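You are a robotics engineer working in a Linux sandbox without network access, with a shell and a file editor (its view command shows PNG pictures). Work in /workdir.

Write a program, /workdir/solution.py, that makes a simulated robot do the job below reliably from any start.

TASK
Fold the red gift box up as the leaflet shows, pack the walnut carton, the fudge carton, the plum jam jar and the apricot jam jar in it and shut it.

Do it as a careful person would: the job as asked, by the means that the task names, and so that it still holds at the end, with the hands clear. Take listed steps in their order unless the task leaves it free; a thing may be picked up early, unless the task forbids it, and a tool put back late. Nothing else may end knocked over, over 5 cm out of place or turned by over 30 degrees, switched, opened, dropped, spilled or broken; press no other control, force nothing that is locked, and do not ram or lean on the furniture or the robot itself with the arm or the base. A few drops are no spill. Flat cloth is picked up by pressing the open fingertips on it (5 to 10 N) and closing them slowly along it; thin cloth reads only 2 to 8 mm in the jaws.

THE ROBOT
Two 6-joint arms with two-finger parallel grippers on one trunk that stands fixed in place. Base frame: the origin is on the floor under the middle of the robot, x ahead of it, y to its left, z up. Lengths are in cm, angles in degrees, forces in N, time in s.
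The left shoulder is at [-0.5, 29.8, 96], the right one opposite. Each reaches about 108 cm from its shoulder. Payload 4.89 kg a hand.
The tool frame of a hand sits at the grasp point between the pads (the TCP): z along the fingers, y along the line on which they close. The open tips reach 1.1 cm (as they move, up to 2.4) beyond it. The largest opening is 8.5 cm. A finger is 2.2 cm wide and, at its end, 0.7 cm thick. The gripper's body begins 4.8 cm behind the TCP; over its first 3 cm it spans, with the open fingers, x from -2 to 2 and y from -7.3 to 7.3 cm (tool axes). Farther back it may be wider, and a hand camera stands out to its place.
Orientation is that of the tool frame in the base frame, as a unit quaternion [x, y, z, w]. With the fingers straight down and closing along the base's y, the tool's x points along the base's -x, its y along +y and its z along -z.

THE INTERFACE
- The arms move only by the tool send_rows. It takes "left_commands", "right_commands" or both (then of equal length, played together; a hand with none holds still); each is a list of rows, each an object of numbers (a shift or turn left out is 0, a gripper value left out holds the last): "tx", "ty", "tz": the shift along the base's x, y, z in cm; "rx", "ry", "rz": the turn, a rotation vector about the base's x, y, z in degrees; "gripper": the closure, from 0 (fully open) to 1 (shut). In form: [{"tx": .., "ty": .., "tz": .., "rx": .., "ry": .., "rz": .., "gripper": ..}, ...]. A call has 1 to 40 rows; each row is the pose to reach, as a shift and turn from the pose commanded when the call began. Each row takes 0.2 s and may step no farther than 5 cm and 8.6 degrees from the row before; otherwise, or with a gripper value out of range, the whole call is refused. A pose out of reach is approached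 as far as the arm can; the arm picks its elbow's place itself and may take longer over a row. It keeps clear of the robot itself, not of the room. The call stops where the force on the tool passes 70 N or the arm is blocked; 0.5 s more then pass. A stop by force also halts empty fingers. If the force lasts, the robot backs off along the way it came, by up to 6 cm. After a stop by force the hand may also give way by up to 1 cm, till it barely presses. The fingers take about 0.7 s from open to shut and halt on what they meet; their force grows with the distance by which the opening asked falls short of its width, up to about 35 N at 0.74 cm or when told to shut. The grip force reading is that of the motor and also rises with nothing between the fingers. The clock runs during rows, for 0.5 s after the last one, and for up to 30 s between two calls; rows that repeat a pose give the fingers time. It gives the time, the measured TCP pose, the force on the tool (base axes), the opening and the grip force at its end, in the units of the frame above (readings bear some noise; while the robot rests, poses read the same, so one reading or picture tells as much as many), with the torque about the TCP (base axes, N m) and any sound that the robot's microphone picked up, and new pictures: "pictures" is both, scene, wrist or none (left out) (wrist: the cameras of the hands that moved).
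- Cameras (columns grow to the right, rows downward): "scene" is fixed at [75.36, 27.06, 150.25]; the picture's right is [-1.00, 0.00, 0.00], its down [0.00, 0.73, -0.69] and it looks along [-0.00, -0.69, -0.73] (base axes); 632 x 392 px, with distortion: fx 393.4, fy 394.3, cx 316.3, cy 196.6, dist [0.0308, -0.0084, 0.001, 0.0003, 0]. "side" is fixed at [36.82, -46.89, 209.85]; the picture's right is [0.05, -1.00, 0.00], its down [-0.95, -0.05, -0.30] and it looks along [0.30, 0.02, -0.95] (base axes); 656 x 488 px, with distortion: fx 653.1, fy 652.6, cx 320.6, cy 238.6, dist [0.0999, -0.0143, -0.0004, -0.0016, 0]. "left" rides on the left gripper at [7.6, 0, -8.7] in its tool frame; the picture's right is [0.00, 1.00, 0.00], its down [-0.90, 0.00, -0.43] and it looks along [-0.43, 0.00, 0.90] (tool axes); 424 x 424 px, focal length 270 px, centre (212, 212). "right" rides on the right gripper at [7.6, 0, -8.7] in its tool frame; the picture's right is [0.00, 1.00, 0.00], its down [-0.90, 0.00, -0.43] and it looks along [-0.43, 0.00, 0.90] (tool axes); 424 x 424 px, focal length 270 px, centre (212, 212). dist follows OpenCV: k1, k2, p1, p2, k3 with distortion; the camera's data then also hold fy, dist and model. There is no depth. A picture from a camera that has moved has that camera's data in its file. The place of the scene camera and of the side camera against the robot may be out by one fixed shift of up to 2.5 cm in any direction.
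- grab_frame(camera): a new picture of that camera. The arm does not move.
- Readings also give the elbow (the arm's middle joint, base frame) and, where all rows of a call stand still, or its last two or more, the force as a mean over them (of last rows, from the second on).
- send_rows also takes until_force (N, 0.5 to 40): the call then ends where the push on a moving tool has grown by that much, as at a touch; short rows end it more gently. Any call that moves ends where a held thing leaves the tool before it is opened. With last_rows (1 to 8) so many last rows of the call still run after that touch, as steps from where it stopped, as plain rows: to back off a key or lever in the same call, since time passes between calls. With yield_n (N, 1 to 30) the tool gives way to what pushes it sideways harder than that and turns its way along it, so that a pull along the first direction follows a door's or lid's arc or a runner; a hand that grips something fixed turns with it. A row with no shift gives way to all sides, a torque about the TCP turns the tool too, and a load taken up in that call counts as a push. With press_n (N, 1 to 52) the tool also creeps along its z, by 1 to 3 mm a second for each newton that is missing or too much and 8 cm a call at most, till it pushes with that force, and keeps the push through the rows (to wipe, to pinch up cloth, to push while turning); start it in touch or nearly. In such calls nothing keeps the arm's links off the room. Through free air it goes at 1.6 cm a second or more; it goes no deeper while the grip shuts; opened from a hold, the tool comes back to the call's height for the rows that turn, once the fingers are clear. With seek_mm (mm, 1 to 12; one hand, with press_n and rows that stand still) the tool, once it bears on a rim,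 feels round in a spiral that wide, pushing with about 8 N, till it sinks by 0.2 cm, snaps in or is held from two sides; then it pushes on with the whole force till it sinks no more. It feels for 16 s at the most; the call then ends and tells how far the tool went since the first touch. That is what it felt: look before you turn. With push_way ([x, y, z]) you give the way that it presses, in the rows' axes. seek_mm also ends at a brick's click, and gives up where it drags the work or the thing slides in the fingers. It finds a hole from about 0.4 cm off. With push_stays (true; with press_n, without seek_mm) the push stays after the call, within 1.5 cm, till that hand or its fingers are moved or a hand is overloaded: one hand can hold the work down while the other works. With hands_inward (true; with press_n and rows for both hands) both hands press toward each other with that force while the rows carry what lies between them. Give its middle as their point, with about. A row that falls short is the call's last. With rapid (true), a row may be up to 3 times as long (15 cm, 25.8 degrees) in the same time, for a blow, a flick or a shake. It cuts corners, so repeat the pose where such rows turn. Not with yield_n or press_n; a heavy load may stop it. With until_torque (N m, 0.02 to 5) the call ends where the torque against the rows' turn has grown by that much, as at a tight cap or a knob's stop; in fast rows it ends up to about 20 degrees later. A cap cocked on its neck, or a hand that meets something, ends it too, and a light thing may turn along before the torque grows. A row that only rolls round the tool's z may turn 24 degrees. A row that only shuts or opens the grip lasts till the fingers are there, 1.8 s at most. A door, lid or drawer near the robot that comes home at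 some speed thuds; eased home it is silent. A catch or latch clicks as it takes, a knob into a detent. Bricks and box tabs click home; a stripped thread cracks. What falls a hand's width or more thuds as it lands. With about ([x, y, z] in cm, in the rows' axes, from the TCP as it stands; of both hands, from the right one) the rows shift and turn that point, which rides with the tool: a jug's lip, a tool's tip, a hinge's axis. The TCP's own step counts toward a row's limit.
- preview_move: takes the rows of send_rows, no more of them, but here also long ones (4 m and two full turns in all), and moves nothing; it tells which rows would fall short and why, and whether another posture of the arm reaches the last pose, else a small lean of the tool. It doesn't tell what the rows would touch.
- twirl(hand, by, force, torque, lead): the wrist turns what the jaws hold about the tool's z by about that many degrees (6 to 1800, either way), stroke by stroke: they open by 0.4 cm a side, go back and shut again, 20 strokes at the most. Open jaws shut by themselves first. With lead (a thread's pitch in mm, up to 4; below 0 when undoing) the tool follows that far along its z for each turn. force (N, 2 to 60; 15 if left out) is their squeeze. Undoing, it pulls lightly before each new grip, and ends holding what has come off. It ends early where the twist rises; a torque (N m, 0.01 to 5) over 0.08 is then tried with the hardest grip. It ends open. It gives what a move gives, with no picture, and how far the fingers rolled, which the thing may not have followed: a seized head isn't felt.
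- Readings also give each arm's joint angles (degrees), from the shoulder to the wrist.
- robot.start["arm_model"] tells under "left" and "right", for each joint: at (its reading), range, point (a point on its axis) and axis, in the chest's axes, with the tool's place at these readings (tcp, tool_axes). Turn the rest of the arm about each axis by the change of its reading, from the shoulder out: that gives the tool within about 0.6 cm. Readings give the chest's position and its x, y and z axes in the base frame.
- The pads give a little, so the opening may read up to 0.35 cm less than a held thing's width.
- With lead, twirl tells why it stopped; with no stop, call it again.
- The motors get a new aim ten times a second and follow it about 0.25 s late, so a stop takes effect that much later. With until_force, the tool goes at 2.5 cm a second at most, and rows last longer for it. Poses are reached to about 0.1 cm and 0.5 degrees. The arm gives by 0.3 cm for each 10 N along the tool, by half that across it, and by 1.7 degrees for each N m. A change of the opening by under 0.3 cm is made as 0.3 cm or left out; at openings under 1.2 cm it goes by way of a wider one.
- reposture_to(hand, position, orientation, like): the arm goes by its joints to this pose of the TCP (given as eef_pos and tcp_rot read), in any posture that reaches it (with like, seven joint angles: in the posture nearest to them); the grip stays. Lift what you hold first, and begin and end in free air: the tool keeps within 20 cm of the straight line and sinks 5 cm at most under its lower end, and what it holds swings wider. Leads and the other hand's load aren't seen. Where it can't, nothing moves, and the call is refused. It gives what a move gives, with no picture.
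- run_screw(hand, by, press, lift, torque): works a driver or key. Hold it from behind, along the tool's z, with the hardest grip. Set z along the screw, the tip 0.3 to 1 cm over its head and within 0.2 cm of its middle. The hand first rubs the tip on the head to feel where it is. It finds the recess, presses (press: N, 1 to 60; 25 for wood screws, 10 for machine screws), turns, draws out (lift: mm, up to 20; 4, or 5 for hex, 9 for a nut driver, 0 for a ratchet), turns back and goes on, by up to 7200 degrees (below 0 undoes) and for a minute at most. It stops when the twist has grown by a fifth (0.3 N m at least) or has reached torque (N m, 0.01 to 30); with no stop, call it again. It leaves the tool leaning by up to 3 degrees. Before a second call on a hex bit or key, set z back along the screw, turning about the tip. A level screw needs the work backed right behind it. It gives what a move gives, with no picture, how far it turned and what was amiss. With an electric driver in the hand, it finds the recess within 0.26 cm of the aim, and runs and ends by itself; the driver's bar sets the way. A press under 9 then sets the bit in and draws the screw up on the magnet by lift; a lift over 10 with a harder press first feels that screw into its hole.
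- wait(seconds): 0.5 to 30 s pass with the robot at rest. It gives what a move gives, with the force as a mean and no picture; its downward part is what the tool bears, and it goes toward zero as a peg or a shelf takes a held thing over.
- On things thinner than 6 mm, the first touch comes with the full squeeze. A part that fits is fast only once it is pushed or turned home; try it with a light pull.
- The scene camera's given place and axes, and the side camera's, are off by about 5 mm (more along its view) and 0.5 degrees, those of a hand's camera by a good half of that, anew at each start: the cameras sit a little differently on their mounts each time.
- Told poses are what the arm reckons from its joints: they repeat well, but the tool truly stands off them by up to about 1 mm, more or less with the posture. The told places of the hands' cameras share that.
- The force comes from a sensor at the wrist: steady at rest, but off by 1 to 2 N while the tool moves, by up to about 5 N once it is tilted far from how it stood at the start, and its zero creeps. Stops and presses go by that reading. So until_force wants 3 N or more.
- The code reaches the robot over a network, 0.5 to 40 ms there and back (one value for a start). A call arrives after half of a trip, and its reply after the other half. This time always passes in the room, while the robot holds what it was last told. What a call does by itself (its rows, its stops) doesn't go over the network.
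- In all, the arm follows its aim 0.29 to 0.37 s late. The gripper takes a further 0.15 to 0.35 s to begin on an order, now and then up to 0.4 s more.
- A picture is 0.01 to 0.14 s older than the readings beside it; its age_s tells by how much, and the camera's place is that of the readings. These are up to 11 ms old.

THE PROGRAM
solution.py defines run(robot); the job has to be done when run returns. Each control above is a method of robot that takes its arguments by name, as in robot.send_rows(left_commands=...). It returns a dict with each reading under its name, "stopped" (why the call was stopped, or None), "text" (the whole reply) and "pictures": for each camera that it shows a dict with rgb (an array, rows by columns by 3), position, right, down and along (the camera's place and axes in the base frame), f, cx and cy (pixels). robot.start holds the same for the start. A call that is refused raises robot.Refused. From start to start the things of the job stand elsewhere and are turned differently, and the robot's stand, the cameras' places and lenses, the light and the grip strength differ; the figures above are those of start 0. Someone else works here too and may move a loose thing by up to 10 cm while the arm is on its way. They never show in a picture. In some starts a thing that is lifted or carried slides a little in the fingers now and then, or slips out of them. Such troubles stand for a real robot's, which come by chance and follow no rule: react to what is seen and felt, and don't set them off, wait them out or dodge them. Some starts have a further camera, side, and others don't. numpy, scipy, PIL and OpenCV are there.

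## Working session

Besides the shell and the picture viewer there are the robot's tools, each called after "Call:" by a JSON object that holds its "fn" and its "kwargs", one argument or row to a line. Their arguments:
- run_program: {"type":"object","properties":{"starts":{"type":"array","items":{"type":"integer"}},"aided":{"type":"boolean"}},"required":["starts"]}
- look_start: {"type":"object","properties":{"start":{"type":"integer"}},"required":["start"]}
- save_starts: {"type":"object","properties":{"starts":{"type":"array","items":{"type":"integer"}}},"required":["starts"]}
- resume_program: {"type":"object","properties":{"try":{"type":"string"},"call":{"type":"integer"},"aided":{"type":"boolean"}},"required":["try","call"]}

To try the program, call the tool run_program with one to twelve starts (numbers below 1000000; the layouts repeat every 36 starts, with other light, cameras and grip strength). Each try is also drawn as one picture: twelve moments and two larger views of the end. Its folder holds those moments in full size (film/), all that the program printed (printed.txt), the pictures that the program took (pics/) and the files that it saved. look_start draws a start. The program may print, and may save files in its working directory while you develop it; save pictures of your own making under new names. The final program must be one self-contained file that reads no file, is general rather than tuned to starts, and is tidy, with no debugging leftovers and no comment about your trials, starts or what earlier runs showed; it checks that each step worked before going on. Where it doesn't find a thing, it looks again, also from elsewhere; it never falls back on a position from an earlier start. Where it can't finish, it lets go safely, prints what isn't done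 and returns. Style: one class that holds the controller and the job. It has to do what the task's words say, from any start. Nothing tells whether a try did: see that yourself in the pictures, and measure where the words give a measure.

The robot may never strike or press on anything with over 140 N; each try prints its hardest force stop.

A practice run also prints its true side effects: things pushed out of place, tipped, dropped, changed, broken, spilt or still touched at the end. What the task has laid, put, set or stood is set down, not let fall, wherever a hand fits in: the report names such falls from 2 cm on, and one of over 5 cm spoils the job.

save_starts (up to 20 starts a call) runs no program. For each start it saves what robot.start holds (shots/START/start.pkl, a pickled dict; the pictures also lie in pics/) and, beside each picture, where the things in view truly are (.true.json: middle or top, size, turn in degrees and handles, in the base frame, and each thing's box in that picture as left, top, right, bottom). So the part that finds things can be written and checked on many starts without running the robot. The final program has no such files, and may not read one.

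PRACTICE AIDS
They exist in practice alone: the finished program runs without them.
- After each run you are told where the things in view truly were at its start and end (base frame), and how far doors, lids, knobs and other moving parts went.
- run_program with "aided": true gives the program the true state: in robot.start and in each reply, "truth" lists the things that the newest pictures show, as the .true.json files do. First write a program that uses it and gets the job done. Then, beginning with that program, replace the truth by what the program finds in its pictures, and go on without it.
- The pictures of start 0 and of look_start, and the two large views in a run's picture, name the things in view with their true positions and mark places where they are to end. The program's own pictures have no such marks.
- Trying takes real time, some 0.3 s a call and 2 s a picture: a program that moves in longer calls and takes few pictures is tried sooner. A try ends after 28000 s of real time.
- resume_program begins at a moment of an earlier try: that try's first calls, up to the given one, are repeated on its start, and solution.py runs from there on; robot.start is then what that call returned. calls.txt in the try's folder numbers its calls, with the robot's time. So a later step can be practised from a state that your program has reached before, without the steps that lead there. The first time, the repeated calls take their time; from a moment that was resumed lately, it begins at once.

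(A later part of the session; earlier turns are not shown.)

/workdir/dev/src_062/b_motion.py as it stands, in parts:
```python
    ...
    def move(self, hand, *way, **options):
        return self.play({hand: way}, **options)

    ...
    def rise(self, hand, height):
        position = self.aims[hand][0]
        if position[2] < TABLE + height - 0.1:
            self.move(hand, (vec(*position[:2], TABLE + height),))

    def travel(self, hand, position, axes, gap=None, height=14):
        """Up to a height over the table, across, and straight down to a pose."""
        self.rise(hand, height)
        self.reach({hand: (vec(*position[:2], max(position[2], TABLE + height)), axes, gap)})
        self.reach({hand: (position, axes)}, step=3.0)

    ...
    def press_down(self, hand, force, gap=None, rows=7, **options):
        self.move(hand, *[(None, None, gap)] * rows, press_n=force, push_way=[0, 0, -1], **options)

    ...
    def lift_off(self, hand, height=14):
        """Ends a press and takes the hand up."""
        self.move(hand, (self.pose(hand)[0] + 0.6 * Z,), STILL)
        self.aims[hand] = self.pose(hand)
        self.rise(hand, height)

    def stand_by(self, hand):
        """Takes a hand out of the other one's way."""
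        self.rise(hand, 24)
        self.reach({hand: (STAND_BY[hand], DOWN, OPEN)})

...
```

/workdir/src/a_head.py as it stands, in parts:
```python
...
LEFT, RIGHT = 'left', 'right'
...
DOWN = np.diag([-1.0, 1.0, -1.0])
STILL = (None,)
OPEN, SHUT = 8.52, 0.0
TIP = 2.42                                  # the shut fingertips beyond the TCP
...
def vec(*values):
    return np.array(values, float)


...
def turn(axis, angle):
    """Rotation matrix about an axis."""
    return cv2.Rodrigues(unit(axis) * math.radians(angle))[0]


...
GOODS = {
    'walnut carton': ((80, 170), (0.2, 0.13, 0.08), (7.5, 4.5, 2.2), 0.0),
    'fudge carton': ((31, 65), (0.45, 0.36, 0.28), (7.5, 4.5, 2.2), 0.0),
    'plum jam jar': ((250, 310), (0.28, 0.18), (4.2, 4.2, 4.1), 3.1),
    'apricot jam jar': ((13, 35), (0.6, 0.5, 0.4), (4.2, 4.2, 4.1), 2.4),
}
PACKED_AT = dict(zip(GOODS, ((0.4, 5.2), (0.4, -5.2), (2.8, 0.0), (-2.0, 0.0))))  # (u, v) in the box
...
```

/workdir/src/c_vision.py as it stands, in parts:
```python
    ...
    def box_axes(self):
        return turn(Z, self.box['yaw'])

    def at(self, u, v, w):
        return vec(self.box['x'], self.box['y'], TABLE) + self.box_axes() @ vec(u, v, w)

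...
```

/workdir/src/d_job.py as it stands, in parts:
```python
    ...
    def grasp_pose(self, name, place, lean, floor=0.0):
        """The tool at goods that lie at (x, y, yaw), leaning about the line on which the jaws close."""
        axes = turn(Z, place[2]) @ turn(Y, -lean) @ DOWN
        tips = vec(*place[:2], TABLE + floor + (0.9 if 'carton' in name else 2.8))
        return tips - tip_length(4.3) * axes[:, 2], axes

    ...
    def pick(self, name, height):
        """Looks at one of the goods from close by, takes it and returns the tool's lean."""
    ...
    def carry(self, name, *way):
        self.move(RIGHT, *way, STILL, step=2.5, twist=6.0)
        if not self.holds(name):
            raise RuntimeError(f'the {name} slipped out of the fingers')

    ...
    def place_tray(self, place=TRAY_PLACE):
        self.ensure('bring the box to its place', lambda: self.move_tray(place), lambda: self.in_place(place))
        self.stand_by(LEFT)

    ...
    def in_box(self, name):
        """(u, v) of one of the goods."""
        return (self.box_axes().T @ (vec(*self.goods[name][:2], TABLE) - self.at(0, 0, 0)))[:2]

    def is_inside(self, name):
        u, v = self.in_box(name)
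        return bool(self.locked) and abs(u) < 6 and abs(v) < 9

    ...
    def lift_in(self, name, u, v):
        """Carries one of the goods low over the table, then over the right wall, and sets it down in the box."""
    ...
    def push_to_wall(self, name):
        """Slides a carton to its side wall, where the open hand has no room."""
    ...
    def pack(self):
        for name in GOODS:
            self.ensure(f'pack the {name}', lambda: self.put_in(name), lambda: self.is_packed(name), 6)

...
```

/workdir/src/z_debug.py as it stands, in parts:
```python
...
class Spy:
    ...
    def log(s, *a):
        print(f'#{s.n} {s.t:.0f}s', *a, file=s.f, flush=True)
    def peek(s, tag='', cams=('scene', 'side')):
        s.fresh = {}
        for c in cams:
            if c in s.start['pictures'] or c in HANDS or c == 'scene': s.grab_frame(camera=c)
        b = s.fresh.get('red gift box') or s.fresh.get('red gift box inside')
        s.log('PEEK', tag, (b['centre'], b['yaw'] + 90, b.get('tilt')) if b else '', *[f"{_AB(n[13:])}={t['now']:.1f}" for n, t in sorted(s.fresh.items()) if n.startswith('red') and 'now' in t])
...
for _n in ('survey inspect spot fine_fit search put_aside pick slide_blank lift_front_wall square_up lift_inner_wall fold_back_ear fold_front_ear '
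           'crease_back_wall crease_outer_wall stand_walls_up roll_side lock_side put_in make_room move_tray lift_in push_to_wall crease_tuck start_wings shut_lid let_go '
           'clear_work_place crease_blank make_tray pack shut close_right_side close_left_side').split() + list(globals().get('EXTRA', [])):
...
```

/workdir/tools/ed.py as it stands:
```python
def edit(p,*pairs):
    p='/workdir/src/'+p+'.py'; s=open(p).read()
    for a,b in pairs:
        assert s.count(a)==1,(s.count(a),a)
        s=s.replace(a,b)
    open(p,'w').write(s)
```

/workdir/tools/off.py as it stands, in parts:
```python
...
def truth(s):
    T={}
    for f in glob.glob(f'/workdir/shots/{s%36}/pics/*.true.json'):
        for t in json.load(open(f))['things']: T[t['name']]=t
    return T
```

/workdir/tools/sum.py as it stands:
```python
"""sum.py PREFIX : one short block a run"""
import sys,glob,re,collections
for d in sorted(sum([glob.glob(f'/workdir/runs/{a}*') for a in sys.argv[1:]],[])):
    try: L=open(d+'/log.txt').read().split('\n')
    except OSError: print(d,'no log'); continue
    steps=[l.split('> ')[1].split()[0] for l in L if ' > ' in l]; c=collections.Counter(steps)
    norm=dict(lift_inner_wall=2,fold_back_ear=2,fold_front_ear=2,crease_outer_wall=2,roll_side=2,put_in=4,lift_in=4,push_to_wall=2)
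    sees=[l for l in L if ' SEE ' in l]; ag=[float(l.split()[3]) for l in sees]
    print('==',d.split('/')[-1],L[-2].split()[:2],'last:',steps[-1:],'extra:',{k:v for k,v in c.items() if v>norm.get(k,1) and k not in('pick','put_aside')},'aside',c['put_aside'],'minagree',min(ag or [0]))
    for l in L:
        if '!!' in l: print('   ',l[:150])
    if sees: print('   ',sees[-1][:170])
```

Call:
{"fn": "resume_program", "kwargs": {
  "try": "063_start204",
  "call": 424,
  "aided": true
}}

```text
start 204: the program ran to its end; ended at 955 s after 120 calls; force stops 0; side effects: none; picture: runs/066_start204/film.png
truly, at the start (base frame, cm): red gift box middle [74.3, -27.7, 74.1], turned -82.0 degrees; walnut carton middle [98.3, -7.6, 75.1], turned -103.0 degrees; red gift box inside top [74.7, -27.6, 74.3], turned -82.0 degrees; fudge carton middle [84.5, -58.4, 75.1], turned -69.0 degrees; plum jam jar middle [80.0, 1.0, 76.0], turned -66.0 degrees; apricot jam jar middle [68.1, -57.3, 76.0], turned -72.0 degrees; red gift box left inner wall middle [71.6, -7.5, 74.1], turned to 0.0 degrees (shut 90.0, open 0.0); red gift box right front ear middle [66.7, -41.1, 74.1], turned to -0.0 degrees (shut 90.0, open 0.0); red gift box left front ear middle [63.4, -16.8, 74.1], turned to -0.0 degrees (shut 90.0, open 0.0); jar lid middle [72.5, 12.0, 75.3], turned 0.0 degrees; red gift box left wall top middle [72.1, -11.0, 74.1], turned to 0.0 degrees (shut 90.0, open 0.0); red gift box front wall middle [65.0, -28.9, 74.1], turned to 0.0 degrees (shut 90.0, open 0.0); red gift box left outer wall middle [72.6, -14.7, 74.1], turned to 0.0 degrees (shut 90.0, open 0.0); airlock cap middle [83.5, 8.5, 74.8], turned 0.0 degrees; red gift box right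 outer wall middle [76.1, -40.7, 74.1], turned to 0.0 degrees (shut 90.0, open 0.0); red gift box right wall top middle [76.5, -44.3, 74.1], turned to 0.0 degrees (shut 90.0, open 0.0)
truly, at the end (base frame, cm): red gift box middle [72.9, -21.9, 74.1], turned -90.0 degrees; walnut carton middle [73.3, -16.6, 75.4], turned -90.0 degrees; red gift box inside top [73.3, -21.9, 74.3], turned -90.0 degrees; fudge carton middle [73.6, -27.0, 75.4], turned -90.0 degrees; plum jam jar middle [75.9, -21.8, 76.3], turned -103.0 degrees; apricot jam jar middle [71.5, -21.8, 76.3], turned -72.0 degrees; red gift box tuck flap middle [79.5, -21.9, 95.7], turned to -0.0 degrees (shut 90.0, open 0.0); red gift box lid middle [79.3, -21.9, 86.7], turned to -0.9 degrees (shut 90.0, open 0.0); red gift box right lid wing middle [79.3, -33.1, 86.8], turned to -0.6 degrees (shut 90.0, open 0.0); red gift box left lid wing middle [79.3, -10.7, 86.8], turned to -1.4 degrees (shut 90.0, open 0.0); red gift box right wall top middle [72.9, -31.4, 80.8], turned to 89.9 degrees (shut 90.0, open 0.0); red gift box left wall top middle [72.9, -12.4, 80.7], turned to 92.1 degrees (shut 90.0, open 0.0); red gift box back wall middle [79.1, -21.9, 77.5], turned to 89.3 degrees (shut 90.0, open 0.0); red gift box front wall middle [66.7, -21.9, 77.4], turned to 89.3 degrees (shut 90.0, open 0.0); red gift box right inner wall middle [72.9, -31.0, 77.5], turned to 89.5 degrees (shut 90.0, open 0.0); red gift box left inner wall middle [72.9, -12.8, 77.5], turned to 87.3 degrees (shut 90.0, open 0.0)
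truly, parts that move: red gift box left inner wall turns from 90 (shut) to 0 (open) degrees: 0 at the start, 0 to 110.1 on the way, 87.3 at the end; red gift box right front ear turns from 90 (shut) to 0 (open) degrees: -0 at the start, -0 to 112.4 on the way, 89.5 at the end; red gift box left front ear turns from 90 (shut) to 0 (open) degrees: -0 at the start, -0 to 109.4 on the way, 89.5 at the end; red gift box left wall top turns from 90 (shut) to 0 (open) degrees: 0 at the start, -0.1 to 99.6 on the way, 92.1 at the end; red gift box front wall turns from 90 (shut) to 0 (open) degrees: 0 at the start, 0 to 105 on the way, 89.3 at the end; red gift box left outer wall turns from 90 (shut) to 0 (open) degrees: 0 at the start, -0.1 to 102.1 on the way, 89.6 at the end; red gift box right outer wall turns from 90 (shut) to 0 (open) degrees: 0 at the start, -0.1 to 103.8 on the way, 89.6 at the end; red gift box right wall top turns from 90 (shut) to 0 (open) degrees: 0 at the start, -0.1 to 99.5 on the way, 89.9 at the end
#450 !! pick plum jam jar the plum jam jar lies too near the walls of the box
```

```bash
cd /workdir; d=$(ls -d runs/* | tail -1); grep -vE "^#[0-9]+ [0-9]+s   \. " $d/log.txt | cut -c1-190
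```

```text
#424 0s > pick plum jam jar 14
#428 780s SPOT plum jam jar [ 74.11 -77.93   0.  ] ([74.2, -78.0, 76.0], -5.0, 0)
#436 793s PEEK dropped ([73.0, -21.9, 74.1], 0.0, 0) bw=89.1 fw=89.2 lid=-1.1 rbe=89.5 rfe=89.5 riw=87.7 rw=-0.6 row=89.6 rr=91.7 t=-0.0
#436 793s {'name': 'plum jam jar', 'centre': [74.2, -34.8, 76.0], 'size': [4.2, 4.2, 4.1], 'yaw': -98.0, 'tilt': 0, 'foot_top_z': [74.0, 78.1]}
#436 793s > put_in plum jam jar
#438 795s > lift_in plum jam jar 2.8 0.0
#441 798s > pick plum jam jar 14
#445 802s SPOT plum jam jar False ([74.2, -34.8, 76.0], -8.0, 0)
#445 802s > search plum jam jar
#448 805s SPOT plum jam jar False ([74.2, -34.8, 76.0], -8.0, 0)
#450 807s SPOT plum jam jar [ 74.17 -34.81   0.  ] ([74.2, -34.8, 76.0], -8.0, 0)
#450 807s !! pick the plum jam jar lies too near the walls of the box
#450 807s > let_go
#459 816s SEE 0.87 [ 73.11 -21.88   0.29] ([73.0, -21.9], 0.0)
#460 820s > put_in plum jam jar
#461 821s > make_room plum jam jar
#461 821s > move_tray
#473 839s SEE 0.84 [72.89 -9.88  0.55] ([72.8, -9.9], 0.0)
#474 842s > put_aside plum jam jar
#474 842s > pick plum jam jar 14
#478 845s SPOT plum jam jar [ 74.1  -34.74   0.  ] ([74.2, -34.8, 76.0], -8.0, 0)
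#486 861s > move_tray
#499 882s SEE 0.88 [ 73.01 -21.93   0.42] ([72.9, -21.9], 0.0)
#500 886s > lift_in plum jam jar 2.8 0.0
#503 889s > pick plum jam jar 14
#507 893s SPOT plum jam jar [ 74.08 -77.96   0.  ] ([74.1, -78.0, 76.0], -13.0, 0)
#521 919s SEE 0.73 [ 73.28 -21.89   0.03] ([72.9, -21.9], 0.0)
#521 919s SPOT plum jam jar [ 75.97 -21.82   0.  ] ([75.9, -21.8, 76.3], -13.0, 0)
#521 919s > put_in apricot jam jar
#523 921s > lift_in apricot jam jar -2.0 0.0
#526 925s > pick apricot jam jar 14
#530 929s SPOT apricot jam jar [ 65.02 -77.94   0.  ] ([65.2, -78.0, 76.0], 18.0, 0)
#544 955s SEE 0.71 [ 73.07 -21.89  -0.3 ] ([72.9, -21.9], 0.0)
#544 955s SPOT apricot jam jar [ 71.52 -21.85   0.  ] ([71.5, -21.8, 76.3], 18.0, 0)
```

```bash
cd /workdir; PYTHONPATH=tools python3 - <<'E'
from ed import edit
edit('a_head',('''PACKED_AT = dict(zip(GOODS, ((0.4, 5.2), (0.4, -5.2), (2.8, 0.0), (-2.0, 0.0))))  # (u, v) in the box
''','''PACKED_U = dict(zip(GOODS, (0.4, 0.4, 3.0, -2.2)))
CARTON_V = 5.2  # the cartons lie on either side of the jars, with a gap at the wall for the lid's wing
'''))
edit('d_job',('''        return abs(u) < 4.2 and abs(v - PACKED_AT[name][1]) < (0.7 if 'carton' in name else 6)
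''','''        return abs(u) < 4.2 and (abs(abs(v) - CARTON_V) < 0.7 if 'carton' in name else abs(v) < 6)
'''),('''    def push_to_wall(self, name):
        """Slides a carton to its side wall, where the open hand has no room."""
        (u, v), goal = self.in_box(name), PACKED_AT[name][1]
        side, axes = np.sign(goal), self.box_axes() @ turn(Y, -20) @ DOWN

        def tips(across, w):
            return self.at(u, across, w) - TIP * axes[:, 2], axes, SHUT

        behind = np.clip(v - 3.5 * side, -2.4, 2.4)
        self.travel(RIGHT, *tips(behind, 6), 10)
        if self.move(RIGHT, tips(behind, 1.3), until_force=6):
            raise RuntimeError(f'there is no room behind the {name}')
        self.move(RIGHT, tips(goal - 3.1 * side, 1.3), tips(side, 1.3), tips(side, 8), step=1.5)
''','''    def slide_carton(self, name):
        """Slides a carton to its place by the nearer side wall, where the open hand has no room."""
        u, v = self.in_box(name)
        side, now, axes = np.sign(v), abs(v), self.box_axes() @ turn(Y, -20) @ DOWN

        def tips(outward, w):
            return self.at(u, outward * side, w) - TIP * axes[:, 2], axes, SHUT

        if now > CARTON_V:
            self.travel(RIGHT, *tips(now - 1.5, 3.4), 10)
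            self.press_down(RIGHT, 5)
            inward = self.box_axes() @ Y * side * (CARTON_V - now)
            self.move(RIGHT, (self.aims[RIGHT][0] + inward,), STILL, step=0.3, press_n=5, push_way=[0, 0, -1])
            self.lift_off(RIGHT, 10)
            return
        self.travel(RIGHT, *tips(now - 3.5, 6), 10)
        if self.move(RIGHT, tips(now - 3.5, 1.3), until_force=6):
            raise RuntimeError(f'there is no room behind the {name}')
        self.move(RIGHT, tips(CARTON_V - 3.1, 1.3), tips(1, 1.3), tips(1, 8), step=1.5)
'''),('''        u, v = PACKED_AT[name]
        self.stand_by(LEFT)
''','''        self.stand_by(LEFT)
'''),('''            self.lift_in(name, u, np.clip(v, -2.3, 2.3))
        if 'carton' in name:
            self.push_to_wall(name)
''','''            left_is_taken = any(self.is_inside(other) and self.in_box(other)[1] > 0 for other in GOODS)
            self.lift_in(name, PACKED_U[name], 0 if 'jar' in name else -2.3 if left_is_taken else 2.3)
        if 'carton' in name:
            self.slide_carton(name)
'''))
E
sed -i 's/push_to_wall/slide_carton/' src/z_debug.py tools/sum.py
cat > dev/x5.py <<'E'
self=g
self.place_tray()
name='walnut carton'
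lean=self.pick(name,14)
gate=self.at(0.4,-24,0)
outside,axes=self.grasp_pose(name,vec(*gate[:2],self.box['yaw']),lean)
near=outside+17.6*Y
self.carry(name,(self.aims[RIGHT][0]+5*Z,),(outside+5*Z,axes),(outside+9*Z,),(near+9*Z,))
self.carrying=False
self.move(RIGHT,(None,None,6.0),STILL,STILL)
self.rise(RIGHT,24)
r.peek('dropped',cams=('right','scene')); r.log(r.truth[name])
self.pack()
E
python3 tools/build.py resume 063_start204 358 "$(cat dev/x5.py)"
```

```text
unused: set()
```

Call:
{"fn": "resume_program", "kwargs": {
  "try": "063_start204",
  "call": 358,
  "aided": true
}}

```text
start 204: the program ran to its end; ended at 916 s after 174 calls; force stops 0; side effects: gift nuts was dropped, not set down; walnut carton was let fall 9 cm into its place; picture: runs/067_start204/film.png
truly, at the start (base frame, cm): red gift box middle [74.3, -27.7, 74.1], turned -82.0 degrees; walnut carton middle [98.3, -7.6, 75.1], turned -103.0 degrees; red gift box inside top [74.7, -27.6, 74.3], turned -82.0 degrees; fudge carton middle [84.5, -58.4, 75.1], turned -69.0 degrees; plum jam jar middle [80.0, 1.0, 76.0], turned -66.0 degrees; apricot jam jar middle [68.1, -57.3, 76.0], turned -72.0 degrees; red gift box left inner wall middle [71.6, -7.5, 74.1], turned to 0.0 degrees (shut 90.0, open 0.0); red gift box right front ear middle [66.7, -41.1, 74.1], turned to -0.0 degrees (shut 90.0, open 0.0); red gift box left front ear middle [63.4, -16.8, 74.1], turned to -0.0 degrees (shut 90.0, open 0.0); jar lid middle [72.5, 12.0, 75.3], turned 0.0 degrees; red gift box left wall top middle [72.1, -11.0, 74.1], turned to 0.0 degrees (shut 90.0, open 0.0); red gift box front wall middle [65.0, -28.9, 74.1], turned to 0.0 degrees (shut 90.0, open 0.0);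 red gift box left outer wall middle [72.6, -14.7, 74.1], turned to 0.0 degrees (shut 90.0, open 0.0); airlock cap middle [83.5, 8.5, 74.8], turned 0.0 degrees; red gift box right outer wall middle [76.1, -40.7, 74.1], turned to 0.0 degrees (shut 90.0, open 0.0); red gift box right wall top middle [76.5, -44.3, 74.1], turned to 0.0 degrees (shut 90.0, open 0.0)
truly, at the end (base frame, cm): red gift box middle [73.3, -21.5, 74.1], turned -90.0 degrees; walnut carton middle [73.8, -27.3, 75.4], turned -90.0 degrees; red gift box inside top [73.7, -21.5, 74.3], turned -90.0 degrees; fudge carton middle [74.0, -16.2, 75.4], turned -90.0 degrees; plum jam jar middle [76.5, -21.4, 76.3], turned -96.0 degrees; apricot jam jar middle [71.5, -21.4, 76.3], turned -72.0 degrees; red gift box tuck flap middle [80.0, -21.5, 95.7], turned to -0.0 degrees (shut 90.0, open 0.0); red gift box lid middle [79.7, -21.5, 86.7], turned to -1.0 degrees (shut 90.0, open 0.0); red gift box left lid wing middle [79.8, -10.3, 86.8], turned to -1.4 degrees (shut 90.0, open 0.0); red gift box right lid wing middle [79.7, -32.6, 86.8], turned to -0.6 degrees (shut 90.0, open 0.0); red gift box left wall top middle [73.3, -11.9, 80.7], turned to 92.1 degrees (shut 90.0, open 0.0); red gift box right wall top middle [73.2, -31.0, 80.7], turned to 91.9 degrees (shut 90.0, open 0.0); red gift box back wall middle [79.5, -21.5, 77.5], turned to 89.3 degrees (shut 90.0, open 0.0); red gift box front wall middle [67.1, -21.4, 77.4], turned to 89.3 degrees (shut 90.0, open 0.0); red gift box left inner wall middle [73.3, -12.3, 77.5], turned to 87.3 degrees (shut 90.0, open 0.0); red gift box right inner wall middle [73.2, -30.6, 77.5], turned to 87.4 degrees (shut 90.0, open 0.0)
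truly, parts that move: red gift box left inner wall turns from 90 (shut) to 0 (open) degrees: 0 at the start, 0 to 110.1 on the way, 87.3 at the end; red gift box right front ear turns from 90 (shut) to 0 (open) degrees: -0 at the start, -0 to 112.4 on the way, 89.5 at the end; red gift box left front ear turns from 90 (shut) to 0 (open) degrees: -0 at the start, -0 to 109.4 on the way, 89.5 at the end; red gift box left wall top turns from 90 (shut) to 0 (open) degrees: 0 at the start, -0.1 to 99.6 on the way, 92.1 at the end; red gift box front wall turns from 90 (shut) to 0 (open) degrees: 0 at the start, 0 to 105 on the way, 89.3 at the end; red gift box left outer wall turns from 90 (shut) to 0 (open) degrees: 0 at the start, -0.1 to 102.1 on the way, 89.6 at the end; red gift box right outer wall turns from 90 (shut) to 0 (open) degrees: 0 at the start, -0.1 to 103.8 on the way, 89.6 at the end; red gift box right wall top turns from 90 (shut) to 0 (open) degrees: 0 at the start, -0.1 to 99.5 on the way, 91.9 at the end
#399 !! pick walnut carton the walnut carton lies too near the walls of the box
```

```bash
cd /workdir; d=$(ls -d runs/* | tail -1); grep -vE "^#[0-9]+ [0-9]+s   \. " $d/log.txt | cut -c1-170
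```

```text
#358 0s > move_tray
#370 686s SEE 0.88 [ 73.03 -22.01   0.4 ] ([72.9, -22.0], 0.0)
#371 689s > pick walnut carton 14
#375 693s SPOT walnut carton [ 65.16 -68.92  -0.42] ([65.0, -69.0, 75.1], 0.0, 0)
#383 707s PEEK dropped ([72.9, -22.0, 74.1], 0.0, 0) fw=89.1 lw=-1.4 lid=-1.1 rbe=89.5 rfe=89.5 riw=87.4 rw=-0.6 row=89.6 rr=91.9 t=-0.0
#383 707s {'name': 'walnut carton', 'centre': [73.5, -28.4, 75.4], 'size': [4.5, 7.5, 2.2], 'yaw': -90.0, 'tilt': 0, 'foot_top_z': [74.3, 76.5]}
#383 707s > pack
#383 707s > put_in walnut carton
#385 709s > lift_in walnut carton 0.4 2.3
#388 712s > pick walnut carton 14
#392 716s SPOT walnut carton False ([73.5, -28.4, 75.4], 0.0, 0)
#392 716s > search walnut carton
#395 719s SPOT walnut carton False ([73.5, -28.4, 75.4], 0.0, 0)
#397 721s SPOT walnut carton False ([73.5, -28.4, 75.4], 0.0, 0)
#399 724s SPOT walnut carton [ 73.28 -28.78  -4.78] ([73.5, -28.4, 75.4], 0.0, 0)
#399 724s !! pick the walnut carton lies too near the walls of the box
#399 724s > let_go
#408 734s SEE 0.89 [ 73.05 -22.02   0.37] ([72.9, -22.0], 0.0)
#409 738s > put_in walnut carton
#410 739s > slide_carton walnut carton
#420 752s SEE 0.78 [ 73.51 -21.71  -0.05] ([73.1, -21.7], 0.0)
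#420 752s SPOT walnut carton [ 73.83 -28.04  -0.83] ([73.6, -28.0, 75.4], 0.0, 0)
#420 752s > put_in walnut carton
#421 754s > slide_carton walnut carton
#431 767s SEE 0.74 [ 73.42 -21.63  -0.06] ([73.2, -21.7], 0.0)
#431 767s SPOT walnut carton [ 73.96 -27.66  -0.45] ([73.7, -27.7, 75.4], 0.0, 0)
#431 767s > put_in walnut carton
#432 768s > slide_carton walnut carton
#442 781s SEE 0.78 [ 73.58 -21.54  -0.17] ([73.2, -21.5], 0.0)
#442 781s SPOT walnut carton False ([73.8, -27.5, 75.4], 0.0, 0)
#444 782s SEE 0.81 [ 73.4  -21.5   -0.12] ([73.2, -21.5], 0.0)
#444 782s SPOT walnut carton False ([73.8, -27.5, 75.4], 0.0, 0)
#446 784s SEE 0.87 [ 73.43 -21.56  -0.07] ([73.2, -21.5], 0.0)
#446 784s SPOT walnut carton [ 73.78 -27.54  -0.26] ([73.8, -27.5, 75.4], 0.0, 0)
#446 784s > put_in walnut carton
#447 785s > slide_carton walnut carton
#457 799s SEE 0.77 [ 73.65 -21.45  -0.07] ([73.3, -21.5], 0.0)
#457 799s SPOT walnut carton [ 73.97 -27.3   -0.64] ([73.8, -27.3, 75.4], 0.0, 0)
#457 799s > put_in fudge carton
#459 801s > lift_in fudge carton 0.4 2.3
#464 807s > pick fudge carton 14
#468 810s SPOT fudge carton [ 84.54 -58.34  20.92] ([84.5, -58.4, 75.1], 21.0, 0)
#478 832s > slide_carton fudge carton
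#486 843s SEE 0.72 [ 73.53 -21.44  -0.24] ([73.3, -21.5], 0.0)
#486 843s SPOT fudge carton [ 74.06 -16.21   0.15] ([74.0, -16.2, 75.4], 0.0, 0)
#486 843s > put_in plum jam jar
#488 846s > lift_in plum jam jar 3.0 0
#491 849s > pick plum jam jar 14
#495 853s SPOT plum jam jar [ 74.09 -77.95   0.  ] ([74.2, -78.0, 76.0], -5.0, 0)
#509 880s SEE 0.72 [ 73.56 -21.45  -0.13] ([73.3, -21.5], 0.0)
#509 880s SPOT plum jam jar [ 76.63 -21.43   0.  ] ([76.5, -21.4, 76.3], -6.0, 0)
#509 880s > put_in apricot jam jar
#511 882s > lift_in apricot jam jar -2.2 0
#514 886s > pick apricot jam jar 14
#518 889s SPOT apricot jam jar [ 65.03 -77.95   0.  ] ([65.2, -78.0, 76.0], 18.0, 0)
#532 916s SEE 0.66 [ 73.53 -21.44  -0.23] ([73.3, -21.5], 0.0)
#532 916s SPOT apricot jam jar [ 71.62 -21.37   0.  ] ([71.5, -21.4, 76.3], 18.0, 0)
```

```bash
cd /workdir; PYTHONPATH=tools python3 - <<'E'
from ed import edit
edit('d_job',('''            inward = self.box_axes() @ Y * side * (CARTON_V - now)
''','''            inward = self.box_axes() @ Y * side * 2.5 * (CARTON_V - now)  # the box comes along for a part of it
'''))
E
python3 tools/build.py; rm -rf dev/src_068; cp -r src dev/src_068
```

```text
unused: set()
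```

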